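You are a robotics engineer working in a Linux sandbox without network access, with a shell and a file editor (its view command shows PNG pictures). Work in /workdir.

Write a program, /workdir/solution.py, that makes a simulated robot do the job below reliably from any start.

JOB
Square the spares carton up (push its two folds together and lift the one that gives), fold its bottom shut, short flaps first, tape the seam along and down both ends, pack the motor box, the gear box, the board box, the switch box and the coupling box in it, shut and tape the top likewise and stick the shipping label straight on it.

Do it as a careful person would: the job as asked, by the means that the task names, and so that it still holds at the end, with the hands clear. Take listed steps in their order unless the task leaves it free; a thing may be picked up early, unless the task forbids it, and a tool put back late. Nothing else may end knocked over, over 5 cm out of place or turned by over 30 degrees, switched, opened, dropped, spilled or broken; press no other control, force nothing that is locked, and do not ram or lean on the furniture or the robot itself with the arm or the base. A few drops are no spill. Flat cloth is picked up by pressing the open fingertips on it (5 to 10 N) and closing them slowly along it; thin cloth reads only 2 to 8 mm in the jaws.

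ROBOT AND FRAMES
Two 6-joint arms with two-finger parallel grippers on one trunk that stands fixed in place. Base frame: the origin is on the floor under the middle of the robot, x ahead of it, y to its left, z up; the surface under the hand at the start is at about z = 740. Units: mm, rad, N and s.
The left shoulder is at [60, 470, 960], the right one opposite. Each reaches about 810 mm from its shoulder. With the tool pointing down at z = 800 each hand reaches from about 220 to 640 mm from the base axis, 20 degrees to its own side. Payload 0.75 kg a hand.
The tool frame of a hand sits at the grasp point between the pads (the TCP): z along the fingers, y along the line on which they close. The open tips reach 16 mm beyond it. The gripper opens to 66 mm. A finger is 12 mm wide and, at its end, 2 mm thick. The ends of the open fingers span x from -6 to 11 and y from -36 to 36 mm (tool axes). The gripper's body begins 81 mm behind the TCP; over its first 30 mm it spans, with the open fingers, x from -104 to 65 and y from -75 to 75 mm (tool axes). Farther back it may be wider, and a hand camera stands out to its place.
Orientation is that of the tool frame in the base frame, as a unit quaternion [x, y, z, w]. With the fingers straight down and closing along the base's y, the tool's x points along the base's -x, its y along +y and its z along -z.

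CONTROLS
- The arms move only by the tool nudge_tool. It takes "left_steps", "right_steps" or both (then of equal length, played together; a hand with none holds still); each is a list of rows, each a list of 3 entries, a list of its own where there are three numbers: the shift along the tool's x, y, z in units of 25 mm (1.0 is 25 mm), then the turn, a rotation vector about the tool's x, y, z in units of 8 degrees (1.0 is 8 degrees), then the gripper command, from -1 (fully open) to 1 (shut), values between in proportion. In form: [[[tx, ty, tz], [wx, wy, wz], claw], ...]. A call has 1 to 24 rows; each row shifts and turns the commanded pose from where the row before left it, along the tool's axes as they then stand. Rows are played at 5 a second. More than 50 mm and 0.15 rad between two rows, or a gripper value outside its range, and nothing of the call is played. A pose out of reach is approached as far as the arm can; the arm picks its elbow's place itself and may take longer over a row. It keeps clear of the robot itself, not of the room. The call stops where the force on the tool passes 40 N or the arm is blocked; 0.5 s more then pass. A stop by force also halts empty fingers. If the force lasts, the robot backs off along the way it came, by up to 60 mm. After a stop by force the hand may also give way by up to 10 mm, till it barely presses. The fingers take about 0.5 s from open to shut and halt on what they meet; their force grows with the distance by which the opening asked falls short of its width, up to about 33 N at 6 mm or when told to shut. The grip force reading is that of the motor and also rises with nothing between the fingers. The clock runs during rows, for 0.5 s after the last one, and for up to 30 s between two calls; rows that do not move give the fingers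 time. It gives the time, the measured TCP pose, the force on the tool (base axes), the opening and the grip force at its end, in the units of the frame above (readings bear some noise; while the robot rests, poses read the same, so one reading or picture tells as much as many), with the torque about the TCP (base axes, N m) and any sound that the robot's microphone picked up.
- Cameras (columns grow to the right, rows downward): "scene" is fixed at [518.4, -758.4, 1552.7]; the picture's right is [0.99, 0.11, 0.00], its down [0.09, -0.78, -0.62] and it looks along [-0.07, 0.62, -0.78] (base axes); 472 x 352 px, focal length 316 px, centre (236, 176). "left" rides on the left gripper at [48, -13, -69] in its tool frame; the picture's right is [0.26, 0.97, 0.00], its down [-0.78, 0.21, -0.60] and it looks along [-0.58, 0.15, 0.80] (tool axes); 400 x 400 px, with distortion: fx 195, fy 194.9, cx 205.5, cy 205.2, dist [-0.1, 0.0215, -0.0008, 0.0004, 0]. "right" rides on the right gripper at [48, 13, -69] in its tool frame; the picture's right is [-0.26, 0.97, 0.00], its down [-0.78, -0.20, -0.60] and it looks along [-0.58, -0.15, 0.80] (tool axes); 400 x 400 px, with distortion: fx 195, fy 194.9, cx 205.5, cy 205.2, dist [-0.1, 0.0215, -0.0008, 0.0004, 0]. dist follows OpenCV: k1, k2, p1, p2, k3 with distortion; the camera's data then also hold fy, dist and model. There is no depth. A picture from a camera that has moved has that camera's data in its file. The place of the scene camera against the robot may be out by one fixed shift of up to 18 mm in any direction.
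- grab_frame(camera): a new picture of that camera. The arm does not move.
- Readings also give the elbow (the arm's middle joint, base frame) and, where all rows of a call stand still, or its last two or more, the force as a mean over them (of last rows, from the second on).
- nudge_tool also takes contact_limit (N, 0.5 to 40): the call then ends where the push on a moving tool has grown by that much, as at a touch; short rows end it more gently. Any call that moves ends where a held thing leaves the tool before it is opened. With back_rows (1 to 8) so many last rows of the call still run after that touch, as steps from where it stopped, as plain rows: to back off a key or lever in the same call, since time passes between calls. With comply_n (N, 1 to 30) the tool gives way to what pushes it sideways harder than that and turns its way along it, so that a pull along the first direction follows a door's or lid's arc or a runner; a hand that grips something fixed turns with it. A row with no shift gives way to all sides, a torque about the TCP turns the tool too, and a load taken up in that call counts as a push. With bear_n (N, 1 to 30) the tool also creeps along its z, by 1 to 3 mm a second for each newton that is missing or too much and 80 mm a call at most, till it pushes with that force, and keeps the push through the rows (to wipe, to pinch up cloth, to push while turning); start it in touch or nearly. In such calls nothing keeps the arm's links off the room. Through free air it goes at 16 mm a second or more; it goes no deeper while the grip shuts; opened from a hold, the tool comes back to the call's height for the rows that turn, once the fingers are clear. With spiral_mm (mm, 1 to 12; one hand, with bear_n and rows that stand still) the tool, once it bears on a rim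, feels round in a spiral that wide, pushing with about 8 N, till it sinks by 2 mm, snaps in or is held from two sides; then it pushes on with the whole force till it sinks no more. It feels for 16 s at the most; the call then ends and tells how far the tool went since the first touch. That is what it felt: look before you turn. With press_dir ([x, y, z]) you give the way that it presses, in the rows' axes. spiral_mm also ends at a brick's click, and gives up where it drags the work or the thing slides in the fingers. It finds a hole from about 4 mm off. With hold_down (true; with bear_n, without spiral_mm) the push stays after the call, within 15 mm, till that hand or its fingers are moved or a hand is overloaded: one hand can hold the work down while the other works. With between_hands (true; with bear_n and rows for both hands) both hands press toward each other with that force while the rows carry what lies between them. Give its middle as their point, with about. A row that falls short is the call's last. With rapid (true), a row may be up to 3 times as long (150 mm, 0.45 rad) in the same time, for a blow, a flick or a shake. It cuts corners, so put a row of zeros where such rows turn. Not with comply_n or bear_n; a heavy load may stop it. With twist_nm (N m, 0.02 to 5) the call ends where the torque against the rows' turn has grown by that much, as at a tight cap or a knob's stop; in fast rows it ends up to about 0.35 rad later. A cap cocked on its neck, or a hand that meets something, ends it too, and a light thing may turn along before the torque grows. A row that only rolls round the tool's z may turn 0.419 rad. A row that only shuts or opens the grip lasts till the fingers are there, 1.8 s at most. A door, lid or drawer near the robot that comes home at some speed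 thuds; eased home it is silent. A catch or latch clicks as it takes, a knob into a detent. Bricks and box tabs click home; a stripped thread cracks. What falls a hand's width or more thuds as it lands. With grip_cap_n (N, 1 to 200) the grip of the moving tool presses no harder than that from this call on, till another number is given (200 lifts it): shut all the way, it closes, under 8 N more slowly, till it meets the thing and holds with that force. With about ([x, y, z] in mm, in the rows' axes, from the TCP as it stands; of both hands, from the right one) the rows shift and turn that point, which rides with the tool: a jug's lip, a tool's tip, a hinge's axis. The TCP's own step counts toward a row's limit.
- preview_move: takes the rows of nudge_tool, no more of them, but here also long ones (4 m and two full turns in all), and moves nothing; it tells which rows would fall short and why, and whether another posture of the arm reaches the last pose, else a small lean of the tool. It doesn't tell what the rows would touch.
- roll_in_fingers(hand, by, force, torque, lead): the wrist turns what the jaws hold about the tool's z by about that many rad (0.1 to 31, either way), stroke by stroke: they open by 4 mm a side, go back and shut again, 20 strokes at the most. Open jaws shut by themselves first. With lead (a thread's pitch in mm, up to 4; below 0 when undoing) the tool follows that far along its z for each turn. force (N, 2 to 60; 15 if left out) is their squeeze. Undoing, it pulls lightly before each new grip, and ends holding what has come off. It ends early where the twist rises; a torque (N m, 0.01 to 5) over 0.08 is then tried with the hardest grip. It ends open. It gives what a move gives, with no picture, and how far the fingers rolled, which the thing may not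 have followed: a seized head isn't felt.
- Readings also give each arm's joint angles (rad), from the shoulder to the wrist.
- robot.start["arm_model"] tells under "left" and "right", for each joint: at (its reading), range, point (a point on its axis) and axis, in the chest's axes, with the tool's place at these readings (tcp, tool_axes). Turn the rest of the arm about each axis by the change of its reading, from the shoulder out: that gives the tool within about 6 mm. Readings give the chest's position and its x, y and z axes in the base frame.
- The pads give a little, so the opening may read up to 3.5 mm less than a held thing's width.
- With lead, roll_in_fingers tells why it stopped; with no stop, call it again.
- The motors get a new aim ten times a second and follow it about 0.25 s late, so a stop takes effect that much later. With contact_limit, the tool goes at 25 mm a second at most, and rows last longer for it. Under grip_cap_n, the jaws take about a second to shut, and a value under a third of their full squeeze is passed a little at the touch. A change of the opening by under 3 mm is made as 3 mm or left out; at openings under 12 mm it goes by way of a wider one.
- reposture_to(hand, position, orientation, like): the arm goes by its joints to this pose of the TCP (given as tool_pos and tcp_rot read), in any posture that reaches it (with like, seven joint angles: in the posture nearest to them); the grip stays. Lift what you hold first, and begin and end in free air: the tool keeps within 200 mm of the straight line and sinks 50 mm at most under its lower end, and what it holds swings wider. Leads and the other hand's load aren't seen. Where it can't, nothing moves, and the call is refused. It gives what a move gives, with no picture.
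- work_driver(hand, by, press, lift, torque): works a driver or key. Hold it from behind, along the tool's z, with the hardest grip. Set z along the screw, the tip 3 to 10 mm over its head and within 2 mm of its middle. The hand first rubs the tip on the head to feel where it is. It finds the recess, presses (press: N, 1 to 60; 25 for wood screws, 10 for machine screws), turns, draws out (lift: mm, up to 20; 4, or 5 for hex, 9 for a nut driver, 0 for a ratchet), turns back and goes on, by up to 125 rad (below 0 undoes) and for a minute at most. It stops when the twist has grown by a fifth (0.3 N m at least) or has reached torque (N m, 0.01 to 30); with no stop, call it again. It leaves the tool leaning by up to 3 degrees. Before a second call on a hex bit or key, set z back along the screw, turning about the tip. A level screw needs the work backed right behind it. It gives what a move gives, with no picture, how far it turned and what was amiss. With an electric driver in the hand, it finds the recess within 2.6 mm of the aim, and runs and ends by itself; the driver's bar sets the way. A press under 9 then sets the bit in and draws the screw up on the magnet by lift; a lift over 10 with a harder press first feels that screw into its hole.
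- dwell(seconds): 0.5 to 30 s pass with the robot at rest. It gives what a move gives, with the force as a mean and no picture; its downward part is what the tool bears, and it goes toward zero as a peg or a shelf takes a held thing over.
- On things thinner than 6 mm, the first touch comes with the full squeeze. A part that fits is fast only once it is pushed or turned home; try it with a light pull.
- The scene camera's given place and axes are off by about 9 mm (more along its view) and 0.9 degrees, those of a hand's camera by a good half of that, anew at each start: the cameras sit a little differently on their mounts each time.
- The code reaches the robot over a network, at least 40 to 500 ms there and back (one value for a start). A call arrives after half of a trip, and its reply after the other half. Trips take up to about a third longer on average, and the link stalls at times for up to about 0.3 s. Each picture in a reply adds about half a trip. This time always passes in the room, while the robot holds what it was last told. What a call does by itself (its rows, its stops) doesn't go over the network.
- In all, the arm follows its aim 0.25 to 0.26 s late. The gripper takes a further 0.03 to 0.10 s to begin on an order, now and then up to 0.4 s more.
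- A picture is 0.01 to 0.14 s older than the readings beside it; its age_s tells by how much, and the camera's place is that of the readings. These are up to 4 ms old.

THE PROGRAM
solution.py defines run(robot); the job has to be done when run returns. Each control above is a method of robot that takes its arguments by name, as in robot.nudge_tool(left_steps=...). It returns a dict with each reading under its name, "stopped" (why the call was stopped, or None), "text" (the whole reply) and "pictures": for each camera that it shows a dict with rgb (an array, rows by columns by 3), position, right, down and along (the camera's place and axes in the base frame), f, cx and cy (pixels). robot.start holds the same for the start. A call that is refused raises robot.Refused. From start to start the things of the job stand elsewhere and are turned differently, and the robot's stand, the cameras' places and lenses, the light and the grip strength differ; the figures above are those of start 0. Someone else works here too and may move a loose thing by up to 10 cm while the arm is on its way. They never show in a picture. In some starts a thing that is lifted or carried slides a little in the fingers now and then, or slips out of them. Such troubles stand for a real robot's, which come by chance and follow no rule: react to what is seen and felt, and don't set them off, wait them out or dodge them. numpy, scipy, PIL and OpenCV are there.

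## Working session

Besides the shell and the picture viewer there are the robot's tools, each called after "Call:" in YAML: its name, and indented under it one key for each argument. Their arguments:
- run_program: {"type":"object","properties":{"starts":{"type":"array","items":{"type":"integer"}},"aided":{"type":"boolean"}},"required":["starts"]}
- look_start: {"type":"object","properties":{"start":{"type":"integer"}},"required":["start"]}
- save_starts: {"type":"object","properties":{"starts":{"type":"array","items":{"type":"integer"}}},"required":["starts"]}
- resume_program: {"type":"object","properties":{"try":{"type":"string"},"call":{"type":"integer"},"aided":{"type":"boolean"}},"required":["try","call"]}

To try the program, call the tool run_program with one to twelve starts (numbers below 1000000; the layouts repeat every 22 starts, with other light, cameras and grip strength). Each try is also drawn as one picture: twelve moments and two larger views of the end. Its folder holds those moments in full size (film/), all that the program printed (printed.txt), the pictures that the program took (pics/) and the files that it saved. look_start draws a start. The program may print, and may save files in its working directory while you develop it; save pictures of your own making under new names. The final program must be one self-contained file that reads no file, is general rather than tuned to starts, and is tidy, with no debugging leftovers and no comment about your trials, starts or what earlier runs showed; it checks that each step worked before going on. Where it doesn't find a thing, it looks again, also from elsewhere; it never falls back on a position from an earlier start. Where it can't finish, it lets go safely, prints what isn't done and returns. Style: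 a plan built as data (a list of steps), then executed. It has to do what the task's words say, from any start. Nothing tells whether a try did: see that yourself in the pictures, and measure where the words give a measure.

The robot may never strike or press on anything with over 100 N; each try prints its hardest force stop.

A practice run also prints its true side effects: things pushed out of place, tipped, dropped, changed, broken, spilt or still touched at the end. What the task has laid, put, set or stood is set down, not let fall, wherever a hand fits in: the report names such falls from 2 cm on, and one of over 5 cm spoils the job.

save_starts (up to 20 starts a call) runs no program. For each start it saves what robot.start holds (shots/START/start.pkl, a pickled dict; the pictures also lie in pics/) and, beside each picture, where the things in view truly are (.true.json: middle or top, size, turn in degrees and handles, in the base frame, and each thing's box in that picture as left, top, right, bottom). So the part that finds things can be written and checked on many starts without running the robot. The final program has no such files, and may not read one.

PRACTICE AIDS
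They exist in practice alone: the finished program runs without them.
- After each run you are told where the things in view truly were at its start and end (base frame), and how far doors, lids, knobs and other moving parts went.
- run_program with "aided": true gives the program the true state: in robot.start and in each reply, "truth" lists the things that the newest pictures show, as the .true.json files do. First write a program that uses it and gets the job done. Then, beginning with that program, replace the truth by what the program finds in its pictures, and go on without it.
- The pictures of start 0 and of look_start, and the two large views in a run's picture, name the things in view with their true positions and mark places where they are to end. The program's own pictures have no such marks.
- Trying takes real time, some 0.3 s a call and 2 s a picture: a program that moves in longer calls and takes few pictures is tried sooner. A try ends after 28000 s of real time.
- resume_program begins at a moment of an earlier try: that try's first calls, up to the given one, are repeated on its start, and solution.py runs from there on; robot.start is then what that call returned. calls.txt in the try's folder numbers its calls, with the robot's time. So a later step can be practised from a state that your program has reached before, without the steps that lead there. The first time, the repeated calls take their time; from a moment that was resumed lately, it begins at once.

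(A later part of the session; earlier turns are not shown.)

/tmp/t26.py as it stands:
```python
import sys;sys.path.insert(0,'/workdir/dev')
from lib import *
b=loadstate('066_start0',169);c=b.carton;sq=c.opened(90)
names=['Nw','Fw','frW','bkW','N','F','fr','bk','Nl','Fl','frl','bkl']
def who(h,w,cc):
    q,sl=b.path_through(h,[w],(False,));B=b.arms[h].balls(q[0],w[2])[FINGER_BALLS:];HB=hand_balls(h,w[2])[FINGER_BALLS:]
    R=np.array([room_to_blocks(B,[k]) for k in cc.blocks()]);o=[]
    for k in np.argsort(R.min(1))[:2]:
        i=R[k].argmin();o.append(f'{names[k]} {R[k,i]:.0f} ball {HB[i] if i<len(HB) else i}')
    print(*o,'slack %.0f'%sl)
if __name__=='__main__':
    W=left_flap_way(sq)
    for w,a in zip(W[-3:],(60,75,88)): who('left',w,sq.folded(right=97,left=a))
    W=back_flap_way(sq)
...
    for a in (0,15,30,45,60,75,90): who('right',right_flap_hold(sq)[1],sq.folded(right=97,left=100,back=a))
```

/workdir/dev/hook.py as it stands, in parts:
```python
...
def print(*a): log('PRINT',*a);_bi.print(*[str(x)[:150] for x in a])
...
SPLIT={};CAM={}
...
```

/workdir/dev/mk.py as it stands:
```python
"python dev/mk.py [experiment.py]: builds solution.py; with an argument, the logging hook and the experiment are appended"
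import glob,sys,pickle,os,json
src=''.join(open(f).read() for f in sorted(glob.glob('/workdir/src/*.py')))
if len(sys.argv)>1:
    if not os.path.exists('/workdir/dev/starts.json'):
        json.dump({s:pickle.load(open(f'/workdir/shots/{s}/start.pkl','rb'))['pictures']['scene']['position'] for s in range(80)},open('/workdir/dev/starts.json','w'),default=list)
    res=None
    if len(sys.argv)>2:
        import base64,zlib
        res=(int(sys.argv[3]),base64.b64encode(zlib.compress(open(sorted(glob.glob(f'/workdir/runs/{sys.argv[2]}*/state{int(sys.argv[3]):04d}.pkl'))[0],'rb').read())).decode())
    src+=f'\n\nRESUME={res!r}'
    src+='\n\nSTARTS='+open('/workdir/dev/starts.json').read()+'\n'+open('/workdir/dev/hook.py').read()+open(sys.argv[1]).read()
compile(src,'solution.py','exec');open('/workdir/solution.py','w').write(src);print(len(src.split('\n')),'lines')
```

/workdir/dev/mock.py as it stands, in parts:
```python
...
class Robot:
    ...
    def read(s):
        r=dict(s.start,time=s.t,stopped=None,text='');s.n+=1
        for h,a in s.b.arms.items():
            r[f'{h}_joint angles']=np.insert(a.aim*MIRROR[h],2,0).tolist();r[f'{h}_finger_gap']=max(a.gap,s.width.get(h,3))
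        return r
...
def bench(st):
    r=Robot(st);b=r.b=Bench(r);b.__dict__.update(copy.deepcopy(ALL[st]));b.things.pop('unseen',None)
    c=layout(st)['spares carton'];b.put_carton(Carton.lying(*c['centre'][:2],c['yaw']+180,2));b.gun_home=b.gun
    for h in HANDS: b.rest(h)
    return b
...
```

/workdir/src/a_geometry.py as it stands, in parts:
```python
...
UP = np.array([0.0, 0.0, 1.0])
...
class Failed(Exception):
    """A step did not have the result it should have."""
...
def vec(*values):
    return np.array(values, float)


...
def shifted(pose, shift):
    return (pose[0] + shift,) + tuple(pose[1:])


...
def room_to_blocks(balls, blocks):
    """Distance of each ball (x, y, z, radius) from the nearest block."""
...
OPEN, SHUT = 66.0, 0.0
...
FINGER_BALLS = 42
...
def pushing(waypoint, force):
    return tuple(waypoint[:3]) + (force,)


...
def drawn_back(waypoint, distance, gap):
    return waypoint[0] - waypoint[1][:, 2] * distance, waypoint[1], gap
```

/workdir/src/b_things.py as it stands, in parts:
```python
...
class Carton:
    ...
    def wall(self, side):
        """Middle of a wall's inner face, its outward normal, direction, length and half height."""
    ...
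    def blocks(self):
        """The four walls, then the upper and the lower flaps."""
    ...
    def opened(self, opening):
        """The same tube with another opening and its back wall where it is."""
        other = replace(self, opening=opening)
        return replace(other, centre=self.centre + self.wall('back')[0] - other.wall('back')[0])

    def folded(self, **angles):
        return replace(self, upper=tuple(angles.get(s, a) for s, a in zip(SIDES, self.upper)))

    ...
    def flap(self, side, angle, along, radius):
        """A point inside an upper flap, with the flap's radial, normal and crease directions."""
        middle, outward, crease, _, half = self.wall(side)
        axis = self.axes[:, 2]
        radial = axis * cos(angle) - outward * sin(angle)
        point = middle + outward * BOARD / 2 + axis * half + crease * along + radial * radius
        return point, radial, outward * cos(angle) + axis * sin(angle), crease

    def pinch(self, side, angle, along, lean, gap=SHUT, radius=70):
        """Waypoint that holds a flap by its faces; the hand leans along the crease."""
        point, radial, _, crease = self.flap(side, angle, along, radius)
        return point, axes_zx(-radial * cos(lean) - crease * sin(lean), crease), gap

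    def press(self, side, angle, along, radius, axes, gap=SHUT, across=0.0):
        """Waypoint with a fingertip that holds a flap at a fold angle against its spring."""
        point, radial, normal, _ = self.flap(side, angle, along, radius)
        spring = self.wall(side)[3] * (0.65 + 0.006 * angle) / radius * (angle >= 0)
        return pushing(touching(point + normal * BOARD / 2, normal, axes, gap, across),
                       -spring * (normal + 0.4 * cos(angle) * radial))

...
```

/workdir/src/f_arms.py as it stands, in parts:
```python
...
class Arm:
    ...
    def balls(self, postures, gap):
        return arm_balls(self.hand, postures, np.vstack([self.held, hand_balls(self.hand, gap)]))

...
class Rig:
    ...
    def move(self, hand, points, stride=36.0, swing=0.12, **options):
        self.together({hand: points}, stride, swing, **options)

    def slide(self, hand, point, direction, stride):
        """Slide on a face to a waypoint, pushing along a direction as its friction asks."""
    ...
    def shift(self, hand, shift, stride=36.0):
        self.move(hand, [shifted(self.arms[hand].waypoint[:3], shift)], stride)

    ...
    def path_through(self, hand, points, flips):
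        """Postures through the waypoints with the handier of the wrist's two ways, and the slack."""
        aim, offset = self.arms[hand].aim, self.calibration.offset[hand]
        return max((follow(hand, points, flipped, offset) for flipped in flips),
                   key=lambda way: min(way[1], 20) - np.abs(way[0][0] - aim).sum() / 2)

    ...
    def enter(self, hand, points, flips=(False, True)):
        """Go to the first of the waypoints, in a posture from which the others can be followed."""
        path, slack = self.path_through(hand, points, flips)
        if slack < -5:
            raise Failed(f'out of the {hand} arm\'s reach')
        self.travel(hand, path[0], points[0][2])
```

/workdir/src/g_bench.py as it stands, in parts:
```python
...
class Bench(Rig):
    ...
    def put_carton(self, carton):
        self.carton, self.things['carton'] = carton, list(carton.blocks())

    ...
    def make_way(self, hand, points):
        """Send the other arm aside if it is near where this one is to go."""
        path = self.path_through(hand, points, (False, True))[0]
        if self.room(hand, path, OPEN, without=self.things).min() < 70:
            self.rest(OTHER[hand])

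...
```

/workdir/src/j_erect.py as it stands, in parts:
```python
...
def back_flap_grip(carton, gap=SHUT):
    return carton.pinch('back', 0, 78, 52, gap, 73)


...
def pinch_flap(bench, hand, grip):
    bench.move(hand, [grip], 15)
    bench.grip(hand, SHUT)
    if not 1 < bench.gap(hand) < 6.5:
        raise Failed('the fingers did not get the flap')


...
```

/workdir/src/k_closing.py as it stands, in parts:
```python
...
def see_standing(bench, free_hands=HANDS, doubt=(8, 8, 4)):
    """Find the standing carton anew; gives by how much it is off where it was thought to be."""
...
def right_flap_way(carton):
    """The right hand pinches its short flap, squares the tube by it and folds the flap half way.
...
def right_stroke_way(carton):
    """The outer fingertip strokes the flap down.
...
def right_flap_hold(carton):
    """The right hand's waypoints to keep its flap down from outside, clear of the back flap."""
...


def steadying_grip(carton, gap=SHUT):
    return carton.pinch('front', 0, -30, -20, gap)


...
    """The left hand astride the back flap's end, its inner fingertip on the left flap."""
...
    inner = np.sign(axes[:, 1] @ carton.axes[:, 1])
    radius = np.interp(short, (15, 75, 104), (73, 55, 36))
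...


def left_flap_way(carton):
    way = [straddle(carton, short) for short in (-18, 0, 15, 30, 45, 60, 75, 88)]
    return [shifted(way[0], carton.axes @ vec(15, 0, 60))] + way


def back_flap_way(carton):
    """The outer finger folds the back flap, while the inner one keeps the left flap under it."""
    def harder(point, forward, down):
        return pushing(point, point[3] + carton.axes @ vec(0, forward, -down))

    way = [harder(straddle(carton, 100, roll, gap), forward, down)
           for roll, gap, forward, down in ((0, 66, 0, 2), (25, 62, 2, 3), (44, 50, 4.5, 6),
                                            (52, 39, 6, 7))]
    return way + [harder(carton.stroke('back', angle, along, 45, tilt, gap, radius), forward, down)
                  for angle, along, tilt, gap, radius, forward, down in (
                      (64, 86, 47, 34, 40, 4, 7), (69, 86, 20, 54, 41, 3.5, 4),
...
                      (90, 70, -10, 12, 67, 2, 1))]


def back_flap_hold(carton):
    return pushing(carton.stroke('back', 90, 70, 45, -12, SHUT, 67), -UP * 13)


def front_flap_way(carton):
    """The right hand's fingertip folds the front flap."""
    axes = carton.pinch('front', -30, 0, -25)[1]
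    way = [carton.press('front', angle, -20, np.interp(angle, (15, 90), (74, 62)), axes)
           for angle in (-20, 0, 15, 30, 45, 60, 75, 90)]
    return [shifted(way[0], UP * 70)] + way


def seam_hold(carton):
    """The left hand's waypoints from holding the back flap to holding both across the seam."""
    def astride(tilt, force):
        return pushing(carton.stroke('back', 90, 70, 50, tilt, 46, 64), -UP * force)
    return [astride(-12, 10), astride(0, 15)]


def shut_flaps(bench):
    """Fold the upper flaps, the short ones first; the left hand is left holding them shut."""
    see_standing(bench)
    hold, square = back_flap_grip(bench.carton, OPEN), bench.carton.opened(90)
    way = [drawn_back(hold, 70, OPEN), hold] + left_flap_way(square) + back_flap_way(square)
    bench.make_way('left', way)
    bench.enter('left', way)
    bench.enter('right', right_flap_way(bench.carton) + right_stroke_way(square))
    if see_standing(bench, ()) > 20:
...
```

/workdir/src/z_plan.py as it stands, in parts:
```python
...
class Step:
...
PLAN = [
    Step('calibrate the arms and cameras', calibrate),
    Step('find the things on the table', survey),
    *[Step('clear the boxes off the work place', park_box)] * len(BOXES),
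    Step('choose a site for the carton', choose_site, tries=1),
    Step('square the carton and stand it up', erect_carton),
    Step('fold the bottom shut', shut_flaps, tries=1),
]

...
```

```bash
cd /workdir && python - <<'EOF'
s=open('src/k_closing.py').read()
a=s.index('def straddle(');
s=s[:a]+'''def bracing_way(carton):
    """The right hand astride the front flap's end, one fingertip on its flap, one on the wall."""
    axes = carton.pinch('front', -20, 0, -48)[1]
    inner = -np.sign(axes[:, 1] @ carton.axes[:, 1])
    wide, narrow = (carton.press('right', 98, 51, 36, axes, gap, inner * gap / 2) for gap in (60, 37))
    return [shifted(wide[:3], carton.axes @ vec(-40, 10, 75)), shifted(wide[:3], UP * 25),
            pushing(wide, -UP * 6), pushing(narrow, -UP * 6)]


'''+s[a:]
a=s.index('def shut_flaps(')
s=s[:a]+'''def fold_right_flap(bench):
    """The left hand holds the carton by its back flap while the right one folds the right flap."""
    see_standing(bench)
    hold, square = back_flap_grip(bench.carton, OPEN), bench.carton.opened(90)
    way = [drawn_back(hold, 70, OPEN), hold] + left_flap_way(square) + back_flap_way(square)
    bench.make_way('left', way)
    bench.enter('left', way)
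    bench.enter('right', right_flap_way(bench.carton) + right_stroke_way(square))
    if see_standing(bench, ()) > 20:
        raise Failed('the carton has been moved')
    hold, way = back_flap_grip(bench.carton, OPEN), right_flap_way(bench.carton)
    pinch_flap(bench, 'left', hold)
    bench.move('left', [pushing(back_flap_grip(bench.carton), -UP * 6)], 8)
    pinch_flap(bench, 'right', way[1])
    bench.move('right', way[2:-4], 12, 0.07)
    bench.move('right', way[-4:], 7, 0.07)
    bench.put_carton(bench.carton.opened(90).folded(right=90))
    bench.move('right', right_stroke_way(bench.carton), 7, 0.07)
    if bench.carton.shut_below:
        bench.move('right', right_flap_hold(bench.carton)[1:], 10)
    else:
        bench.shift('right', UP * 90, 20)
        grip = steadying_grip(bench.carton, OPEN)
        bench.enter('right', [drawn_back(grip, 60, OPEN), grip])
        pinch_flap(bench, 'right', grip)
        bench.move('right', [pushing(steadying_grip(bench.carton), -UP * 8)], 8)


def let_go(bench, hand, gap, distance):
    here = bench.arms[hand].pose
    bench.move(hand, [drawn_back(here, 0, gap)] * 2 + [drawn_back(here, distance, gap)], 20)


def fold_left_flap(bench):
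    way = left_flap_way(bench.carton)
    let_go(bench, 'left', 44, 75)
    bench.move('left', way[:2], 25)
    bench.move('left', way[2:], 7)
    bench.put_carton(bench.carton.folded(left=90))


def fold_back_flap(bench):
    carton = bench.carton
    if not carton.shut_below:
        let_go(bench, 'right', OPEN, 60)
        way = bracing_way(carton)
        bench.enter('right', way)
        bench.move('right', way[1:], 12)
    way = back_flap_way(carton)
    bench.move('left', way[:-1], 7, 0.06)
    bench.slide('left', way[-1], carton.axes[:, 1], 7)
    bench.move('left', [back_flap_hold(carton)], 7)
    bench.put_carton(carton.folded(back=90))
    if carton.shut_below:
        bench.shift('right', carton.axes @ vec(-25, 0, 30), 10)
        bench.shift('right', carton.axes @ vec(-15, 0, 80), 25)
    else:
        bench.move('right', bracing_way(carton)[-2::-1], 15)
    see_standing(bench, ())


def fold_front_flap(bench):
    way = front_flap_way(bench.carton)
    bench.enter('right', way)
    bench.move('right', way[1:2], 20)
    bench.move('right', way[2:], 8)
    bench.put_carton(bench.carton.folded(front=90))
    bench.move('left', seam_hold(bench.carton), 7, 0.06)
    bench.shift('right', UP * 20, 8)
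    bench.shift('right', UP * 70)
    see_standing(bench, ())
'''
s=s.replace("""((0, 66, 0, 2), (25, 62, 2, 3), (44, 50, 4.5, 6),
                                            (52, 39, 6, 7))]""","""((0, 66, 0, 2), (25, 62, 2, 3), (45, 52, 6, 5),
                                            (49, 39, 8, 6))]""").replace("(64, 86, 47, 34, 40, 4, 7), (69, 86, 20, 54, 41, 3.5, 4),","(64, 86, 44, 35, 41, 5, 5), (69, 86, 20, 54, 42, 4, 3),")
open('src/k_closing.py','w').write(s)
s=open('src/z_plan.py').read()
s=s.replace("""    Step('fold the bottom shut', shut_flaps, tries=1),
""","""    *[Step('fold the bottom shut', fold, tries=1)
      for fold in (fold_right_flap, fold_left_flap, fold_back_flap, fold_front_flap)],
""")
open('src/z_plan.py','w').write(s)
EOF
cat > dev/x4.py <<'EOF'
SPLIT.update(fold_back_flap=1,fold_front_flap=2)
PLAN[:]=PLAN[-4:]
def back_off(b): pass
EOF
cat > /tmp/t29.py <<'EOF'
exec(open('/tmp/t26.py').read().split("if __name__")[0])
W=bracing_way(sq)
for w in W:
    who('right',w,sq.folded(right=85,left=90))
    q,sl=b.path_through('right',[w],(False,));B=b.arms['right'].balls(q[0],w[2])
    print('   fingers to front flap %.0f wall %.0f'%(room_to_blocks(B[:FINGER_BALLS],[sq.blocks()[6]]).min(),room_to_blocks(B[:FINGER_BALLS],[sq.blocks()[2]]).min()),q[0].round(2))
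for a in (30,60,90): who('right',W[-1],sq.folded(right=85,left=90,back=a,front=-20))
print(b.path_through('right',W,(False,))[1])
EOF
python /tmp/t29.py; python dev/mk.py dev/x4.py 066_start0 169
```

```text
fr 70 ball [ 49.  13. -75.  14.] frW 136 ball [ -7. -21. -91.  15.] slack 110
   fingers to front flap 21 wall 54 [-0.1  0.3  1.6  0.8  1.6  0.6]
fr 8 ball [ 49.  13. -75.  14.] frW 72 ball [ -7. -21. -91.  15.] slack 145
   fingers to front flap 18 wall 17 [-0.   0.3  1.8  0.9  1.4  0.5]
fr -2 ball [ 49.  13. -75.  14.] frW 54 ball [ -7.   0. -91.  15.] slack 154
   fingers to front flap 19 wall 17 [-0.   0.4  1.8  0.9  1.4  0.5]
fr -11 ball [ 49.  13. -75.  14.] frW 54 ball [ -7. -21. -91.  15.] slack 152
   fingers to front flap 5 wall -4 [0.  0.4 1.8 0.9 1.4 0.5]
fr 10 ball [ 49.  13. -75.  14.] frW 54 ball [ -7. -21. -91.  15.] slack 152
fr 10 ball [ 49.  13. -75.  14.] frW 54 ball [ -7. -21. -91.  15.] slack 152
fr 10 ball [ 49.  13. -75.  14.] frW 54 ball [ -7. -21. -91.  15.] slack 152
109.87180735599709
2297 lines
```

```bash
cd /workdir && wc -l src/*.py && cat src/k_closing.py
```

```text
  301 src/a_geometry.py
  153 src/b_things.py
  225 src/c_vision.py
  133 src/d_calibration.py
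  160 src/e_survey.py
  272 src/f_arms.py
  121 src/g_bench.py
   89 src/h_prepare.py
  172 src/i_boxes.py
  205 src/j_erect.py
  183 src/k_closing.py
   42 src/l_taping.py
   28 src/m_flip.py
   43 src/y_site.py
   57 src/z_plan.py
 2184 total


# -------------------------------------------------- steps: folding the flaps

def see_standing(bench, free_hands=HANDS, doubt=(8, 8, 4)):
    """Find the standing carton anew; gives by how much it is off where it was thought to be."""
    before = bench.carton
    skews = not any(before.upper + before.lower)
    bench.see_carton(lambda v: replace(before, centre=vec(*v[:2], before.centre[2]),
                                       axes=yawed(v[2]), opening=v[3] if skews else 90.0),
                     (*before.centre[:2], before.yaw, before.opening), (*doubt, 12 if skews else 0.1),
                     free_hands)
    return np.abs(corners(bench.carton.blocks()) - corners(before.blocks())).max()


def right_flap_way(carton):
    """The right hand pinches its short flap, squares the tube by it and folds the flap half way.

    An open tube is worked well past square first, so that its creases give and it stays square.
    """
    def grip(opening, angle=0, gap=SHUT):
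        return carton.opened(opening).pinch('right', angle, -50, 35, gap, 80)

    square = 90 if carton.shut_below else 91
    openings = [] if carton.shut_below else [*np.linspace(carton.opening, 132, 7)[1:], 118, 104, square]
    first = grip(carton.opening, 0, OPEN)
    return ([drawn_back(first, 60, OPEN), first] + [grip(opening) for opening in openings]
            + [pushing(grip(square, angle), -UP * force)
               for angle, force in ((0, 7), (10, 9), (24, 9), (39, 9), (54, 7))])


def right_stroke_way(carton):
    """The outer fingertip strokes the flap down.

    In the open tube it creases the flap so far that it stays down, and comes out again.
    Over the contents it goes on to hold the flap.
    """
    stations = [(58, -61, 35, 53, 12, 69), (70, -62, 35, 46, 22, 70), (84, -60, 35, 34, 32, 68)]
    if carton.shut_below:
        stations += [(94, -48, 30, 14, 34, 66), (96, -25, 20, -12, 28, 62), (95, -5, 12, -35, 12, 50)]
    else:
        stations += [(angle, -58, 36, tilt, 34, radius) for angle, tilt, radius in (
            (100, 20, 64), (120, 12, 56), (138, 11, 50), (110, 11, 52), (80, 11, 58))]
    return [carton.stroke('right', *station) for station in stations]


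def right_flap_hold(carton):
    """The right hand's waypoints to keep its flap down from outside, clear of the back flap."""
    point = carton.stroke('right', 95, 36, 0, -46, SHUT, 34)
    return [shifted(point[:3], UP * 45), point, pushing(point, -UP * 7)]


def steadying_grip(carton, gap=SHUT):
    return carton.pinch('front', 0, -30, -20, gap)


def bracing_way(carton):
    """The right hand astride the front flap's end, one fingertip on its flap, one on the wall."""
    axes = carton.pinch('front', -20, 0, -48)[1]
    inner = -np.sign(axes[:, 1] @ carton.axes[:, 1])
    wide, narrow = (carton.press('right', 98, 51, 36, axes, gap, inner * gap / 2) for gap in (60, 37))
    return [shifted(wide[:3], carton.axes @ vec(-40, 10, 75)), shifted(wide[:3], UP * 25),
            pushing(wide, -UP * 6), pushing(narrow, -UP * 6)]


def straddle(carton, short, roll=0.0, gap=OPEN):
    """The left hand astride the back flap's end, its inner fingertip on the left flap."""
    axes = carton.pinch('back', roll, 0, 50 - roll / 10)[1]
    inner = np.sign(axes[:, 1] @ carton.axes[:, 1])
    radius = np.interp(short, (15, 75, 104), (73, 55, 36))
    return carton.press('left', short, -34, radius, axes, gap, inner * gap / 2)


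def left_flap_way(carton):
    way = [straddle(carton, short) for short in (-18, 0, 15, 30, 45, 60, 75, 88)]
    return [shifted(way[0], carton.axes @ vec(15, 0, 60))] + way


def back_flap_way(carton):
    """The outer finger folds the back flap, while the inner one keeps the left flap under it."""
    def harder(point, forward, down):
        return pushing(point, point[3] + carton.axes @ vec(0, forward, -down))

    way = [harder(straddle(carton, 100, roll, gap), forward, down)
           for roll, gap, forward, down in ((0, 66, 0, 2), (25, 62, 2, 3), (45, 52, 6, 5),
                                            (49, 39, 8, 6))]
    return way + [harder(carton.stroke('back', angle, along, 45, tilt, gap, radius), forward, down)
                  for angle, along, tilt, gap, radius, forward, down in (
                      (64, 86, 44, 35, 41, 5, 5), (69, 86, 20, 54, 42, 4, 3),
                      (80, 84, 4, 62, 44, 2.5, 2), (90, 80, -6, 54, 48, 2.5, 1),
                      (90, 70, -10, 12, 67, 2, 1))]


def back_flap_hold(carton):
    return pushing(carton.stroke('back', 90, 70, 45, -12, SHUT, 67), -UP * 13)


def front_flap_way(carton):
    """The right hand's fingertip folds the front flap."""
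    axes = carton.pinch('front', -30, 0, -25)[1]
    way = [carton.press('front', angle, -20, np.interp(angle, (15, 90), (74, 62)), axes)
           for angle in (-20, 0, 15, 30, 45, 60, 75, 90)]
    return [shifted(way[0], UP * 70)] + way


def seam_hold(carton):
    """The left hand's waypoints from holding the back flap to holding both across the seam."""
    def astride(tilt, force):
        return pushing(carton.stroke('back', 90, 70, 50, tilt, 46, 64), -UP * force)
    return [astride(-12, 10), astride(0, 15)]


def fold_right_flap(bench):
    """The left hand holds the carton by its back flap while the right one folds the right flap."""
    see_standing(bench)
    hold, square = back_flap_grip(bench.carton, OPEN), bench.carton.opened(90)
    way = [drawn_back(hold, 70, OPEN), hold] + left_flap_way(square) + back_flap_way(square)
    bench.make_way('left', way)
    bench.enter('left', way)
    bench.enter('right', right_flap_way(bench.carton) + right_stroke_way(square))
    if see_standing(bench, ()) > 20:
        raise Failed('the carton has been moved')
    hold, way = back_flap_grip(bench.carton, OPEN), right_flap_way(bench.carton)
    pinch_flap(bench, 'left', hold)
    bench.move('left', [pushing(back_flap_grip(bench.carton), -UP * 6)], 8)
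    pinch_flap(bench, 'right', way[1])
    bench.move('right', way[2:-4], 12, 0.07)
    bench.move('right', way[-4:], 7, 0.07)
    bench.put_carton(bench.carton.opened(90).folded(right=90))
    bench.move('right', right_stroke_way(bench.carton), 7, 0.07)
    if bench.carton.shut_below:
        bench.move('right', right_flap_hold(bench.carton)[1:], 10)
    else:
        bench.shift('right', UP * 90, 20)
        grip = steadying_grip(bench.carton, OPEN)
        bench.enter('right', [drawn_back(grip, 60, OPEN), grip])
        pinch_flap(bench, 'right', grip)
        bench.move('right', [pushing(steadying_grip(bench.carton), -UP * 8)], 8)


def let_go(bench, hand, gap, distance):
    here = bench.arms[hand].pose
    bench.move(hand, [drawn_back(here, 0, gap)] * 2 + [drawn_back(here, distance, gap)], 20)


def fold_left_flap(bench):
    way = left_flap_way(bench.carton)
    let_go(bench, 'left', 44, 75)
    bench.move('left', way[:2], 25)
    bench.move('left', way[2:], 7)
    bench.put_carton(bench.carton.folded(left=90))


def fold_back_flap(bench):
    carton = bench.carton
    if not carton.shut_below:
        let_go(bench, 'right', OPEN, 60)
        way = bracing_way(carton)
        bench.enter('right', way)
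        bench.move('right', way[1:], 12)
    way = back_flap_way(carton)
    bench.move('left', way[:-1], 7, 0.06)
    bench.slide('left', way[-1], carton.axes[:, 1], 7)
    bench.move('left', [back_flap_hold(carton)], 7)
    bench.put_carton(carton.folded(back=90))
    if carton.shut_below:
        bench.shift('right', carton.axes @ vec(-25, 0, 30), 10)
        bench.shift('right', carton.axes @ vec(-15, 0, 80), 25)
    else:
        bench.move('right', bracing_way(carton)[-2::-1], 15)
    see_standing(bench, ())


def fold_front_flap(bench):
    way = front_flap_way(bench.carton)
    bench.enter('right', way)
    bench.move('right', way[1:2], 20)
    bench.move('right', way[2:], 8)
    bench.put_carton(bench.carton.folded(front=90))
    bench.move('left', seam_hold(bench.carton), 7, 0.06)
    bench.shift('right', UP * 20, 8)
    bench.shift('right', UP * 70)
    see_standing(bench, ())
```

```bash
cd /workdir && cat src/b_things.py && cat /tmp/t29.py /tmp/t26.py
```

```text
# ------------------------------------------------------------------ things

BOXES = {'motor box': ('blue', (92, 48, 46)), 'gear box': ('yellow', (62, 50, 32)),
         'board box': ('green', (75, 50, 22)), 'switch box': ('red', (56, 40, 26)),
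         'coupling box': ('white', (56, 38, 30))}
LENGTH, WIDTH, BOARD, FLAP = 240.0, 170.0, 4.0, 86.0
LONG_CREASE, SHORT_CREASE = 50.5, 46.5
SIDES = ('left', 'right', 'front', 'back')
FEEDER_SIZE, LABEL_SIZE, LABEL_AHEAD = (118, 120, 75), (114, 76), 25.0


@dataclass
class Carton:
    """The carton as a tube with a flap at either end of each wall.

    Its axes run toward the left (short) wall, toward the front (long) wall and along the tube,
    toward the upper flaps. The flaps' angles are in the order of SIDES; 90 is shut.
    """
    centre: np.ndarray
    axes: np.ndarray
    opening: float = 90.0
    upper: tuple = (0, 0, 0, 0)
    lower: tuple = (0, 0, 0, 0)

    @classmethod
    def lying(cls, x, y, yaw, opening):
        """Lying on the long wall whose middle is at (x, y); yaw points to its left."""
        left = heading(yaw)
        rise = UP * sin(opening) - left * cos(opening)
        centre = vec(x, y, TABLE + BOARD) + rise * WIDTH / 2
        return cls(centre, np.column_stack([left, -UP, cross(UP, left)]), opening)

    @classmethod
    def standing(cls, x, y, yaw, opening=90.0, upper=(0, 0, 0, 0), shut_below=False):
        height = LONG_CREASE + (1 if shut_below else FLAP + 1)
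        return cls(vec(x, y, TABLE + height), yawed(yaw), opening, tuple(upper),
                   (90 * shut_below,) * 4)

    @property
    def yaw(self):
        return bearing(self.axes[:, 0])

    @property
    def shut_below(self):
        return any(self.lower)

    def wall(self, side):
        """Middle of a wall's inner face, its outward normal, direction, length and half height."""
        left, front, _ = self.axes.T
        across = front * sin(self.opening) + left * cos(self.opening)
        if side in ('left', 'right'):
            sign = 1 if side == 'left' else -1
            outward = sign * (left * sin(self.opening) - front * cos(self.opening))
            return self.centre + sign * left * LENGTH / 2, outward, across, WIDTH, SHORT_CREASE
        sign = 1 if side == 'front' else -1
        return self.centre + sign * across * WIDTH / 2, sign * front, left, LENGTH, LONG_CREASE

    def blocks(self):
        """The four walls, then the upper and the lower flaps."""
        walls, flaps, axis = [], {1: [], -1: []}, self.axes[:, 2]
        for side, upper, lower in zip(SIDES, self.upper, self.lower):
            middle, outward, along, length, half = self.wall(side)
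            walls.append([middle + outward * BOARD / 2, along * length / 2, axis * half,
                          outward * BOARD / 2])
            for end, angle in ((1, upper), (-1, lower)):
                radial = end * axis * cos(angle) - outward * sin(angle)
                face = outward * cos(angle) + end * axis * sin(angle)
                crease = middle + outward * BOARD / 2 + end * axis * (half - sin(angle))
                flaps[end].append([crease + radial * FLAP / 2, along * (length / 2 - 3),
                                   radial * FLAP / 2, face * BOARD / 2])
        return np.array(walls + flaps[1] + flaps[-1])

    def opened(self, opening):
        """The same tube with another opening and its back wall where it is."""
        other = replace(self, opening=opening)
        return replace(other, centre=self.centre + self.wall('back')[0] - other.wall('back')[0])

    def folded(self, **angles):
        return replace(self, upper=tuple(angles.get(s, a) for s, a in zip(SIDES, self.upper)))

    def at(self, left, front, above):
        """A point given along the carton's axes, from the middle of its shut upper face."""
        return self.centre + self.axes @ vec(left, front, above + LONG_CREASE + 1)

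    def flap(self, side, angle, along, radius):
        """A point inside an upper flap, with the flap's radial, normal and crease directions."""
        middle, outward, crease, _, half = self.wall(side)
        axis = self.axes[:, 2]
        radial = axis * cos(angle) - outward * sin(angle)
        point = middle + outward * BOARD / 2 + axis * half + crease * along + radial * radius
        return point, radial, outward * cos(angle) + axis * sin(angle), crease

    def pinch(self, side, angle, along, lean, gap=SHUT, radius=70):
        """Waypoint that holds a flap by its faces; the hand leans along the crease."""
        point, radial, _, crease = self.flap(side, angle, along, radius)
        return point, axes_zx(-radial * cos(lean) - crease * sin(lean), crease), gap

    def press(self, side, angle, along, radius, axes, gap=SHUT, across=0.0):
        """Waypoint with a fingertip that holds a flap at a fold angle against its spring."""
        point, radial, normal, _ = self.flap(side, angle, along, radius)
        spring = self.wall(side)[3] * (0.65 + 0.006 * angle) / radius * (angle >= 0)
        return pushing(touching(point + normal * BOARD / 2, normal, axes, gap, across),
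                       -spring * (normal + 0.4 * cos(angle) * radial))

    def stroke(self, side, angle, along, lean, tilt, gap, radius=56, finger=1):
        """Waypoint with the hand as in a pinch at angle tilt and one fingertip on the flap.

        finger is 1 for the one that such a pinch has outside the flap, -1 for the other.
        """
        axes = self.pinch(side, tilt, along, lean)[1]
        outer = np.sign(axes[:, 1] @ self.flap(side, tilt, along, radius)[2])
        return self.press(side, angle, along, radius, axes, gap, finger * outer * gap / 2)


def box_block(size, x, y, yaw, floor=TABLE):
    return block(vec(x, y, floor + size[2] / 2), yawed(yaw), size)


def label_block(x, y, yaw):
    """The label on its feeder; yaw points from the free end to the feeder's back."""
    return box_block(LABEL_SIZE + (0.4,), x, y, yaw, TABLE + FEEDER_SIZE[2])


def feeder_block(x, y, yaw):
    return box_block(FEEDER_SIZE, *(vec(x, y, 0) + heading(yaw) * LABEL_AHEAD)[:2], yaw)


# The tape gun's frame: x from the handle to the roller, z along the roll's axle.
GUN_HEIGHT = 29.0
ROLL, ROLLER = vec(38, 7.5, 0), vec(141.5, -50.5, 0)
HANDLE = block(vec(-89, -17, 0), np.eye(3), (128, 22, 32))
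HUB = np.array([ROLL + heading(a) * 37 + UP * 26 for a in range(0, 360, 15)])
GUN_BALLS = np.array(
    [(*ROLLER[:2], z, 12) for z in (-14, 0, 14)]
    + [(*(ROLL + heading(a) * 40)[:2], z, 15) for a in range(0, 360, 30) for z in (-12, 12)]
    + [(x, -17, 0, 16) for x in np.linspace(-140, -30, 7)]
    + [(x, y, z, 10) for x, y in ((128, -22), (110, -35), (110, -10)) for z in (-18, 18)], float)


def gun_lying(x, y, yaw):
    return vec(x, y, TABLE + GUN_HEIGHT), yawed(yaw)


def gun_red_parts(pose):
    return [pose[0] + part @ pose[1].T for part in (corners(HANDLE), HUB)]


def gun_blocks(pose):
    parts = (HANDLE, block(ROLL, np.eye(3), (110, 110, 58)),
             block(vec(122, -32, 0), np.eye(3), (64, 62, 58)))
    return [np.vstack([pose[0] + pose[1] @ part[0], part[1:] @ pose[1].T]) for part in parts]
exec(open('/tmp/t26.py').read().split("if __name__")[0])
W=bracing_way(sq)
for w in W:
    who('right',w,sq.folded(right=85,left=90))
    q,sl=b.path_through('right',[w],(False,));B=b.arms['right'].balls(q[0],w[2])
    print('   fingers to front flap %.0f wall %.0f'%(room_to_blocks(B[:FINGER_BALLS],[sq.blocks()[6]]).min(),room_to_blocks(B[:FINGER_BALLS],[sq.blocks()[2]]).min()),q[0].round(2))
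for a in (30,60,90): who('right',W[-1],sq.folded(right=85,left=90,back=a,front=-20))
print(b.path_through('right',W,(False,))[1])
import sys;sys.path.insert(0,'/workdir/dev')
from lib import *
b=loadstate('066_start0',169);c=b.carton;sq=c.opened(90)
names=['Nw','Fw','frW','bkW','N','F','fr','bk','Nl','Fl','frl','bkl']
def who(h,w,cc):
    q,sl=b.path_through(h,[w],(False,));B=b.arms[h].balls(q[0],w[2])[FINGER_BALLS:];HB=hand_balls(h,w[2])[FINGER_BALLS:]
    R=np.array([room_to_blocks(B,[k]) for k in cc.blocks()]);o=[]
    for k in np.argsort(R.min(1))[:2]:
        i=R[k].argmin();o.append(f'{names[k]} {R[k,i]:.0f} ball {HB[i] if i<len(HB) else i}')
    print(*o,'slack %.0f'%sl)
if __name__=='__main__':
    W=left_flap_way(sq)
    for w,a in zip(W[-3:],(60,75,88)): who('left',w,sq.folded(right=97,left=a))
    W=back_flap_way(sq)
    for w,a in zip(W,(0,15,35,53,66,69,80,90,90)): who('left',w,sq.folded(right=97,left=100,back=a))
    for a in (0,15,30,45,60,75,90): who('right',right_flap_hold(sq)[1],sq.folded(right=97,left=100,back=a))
```

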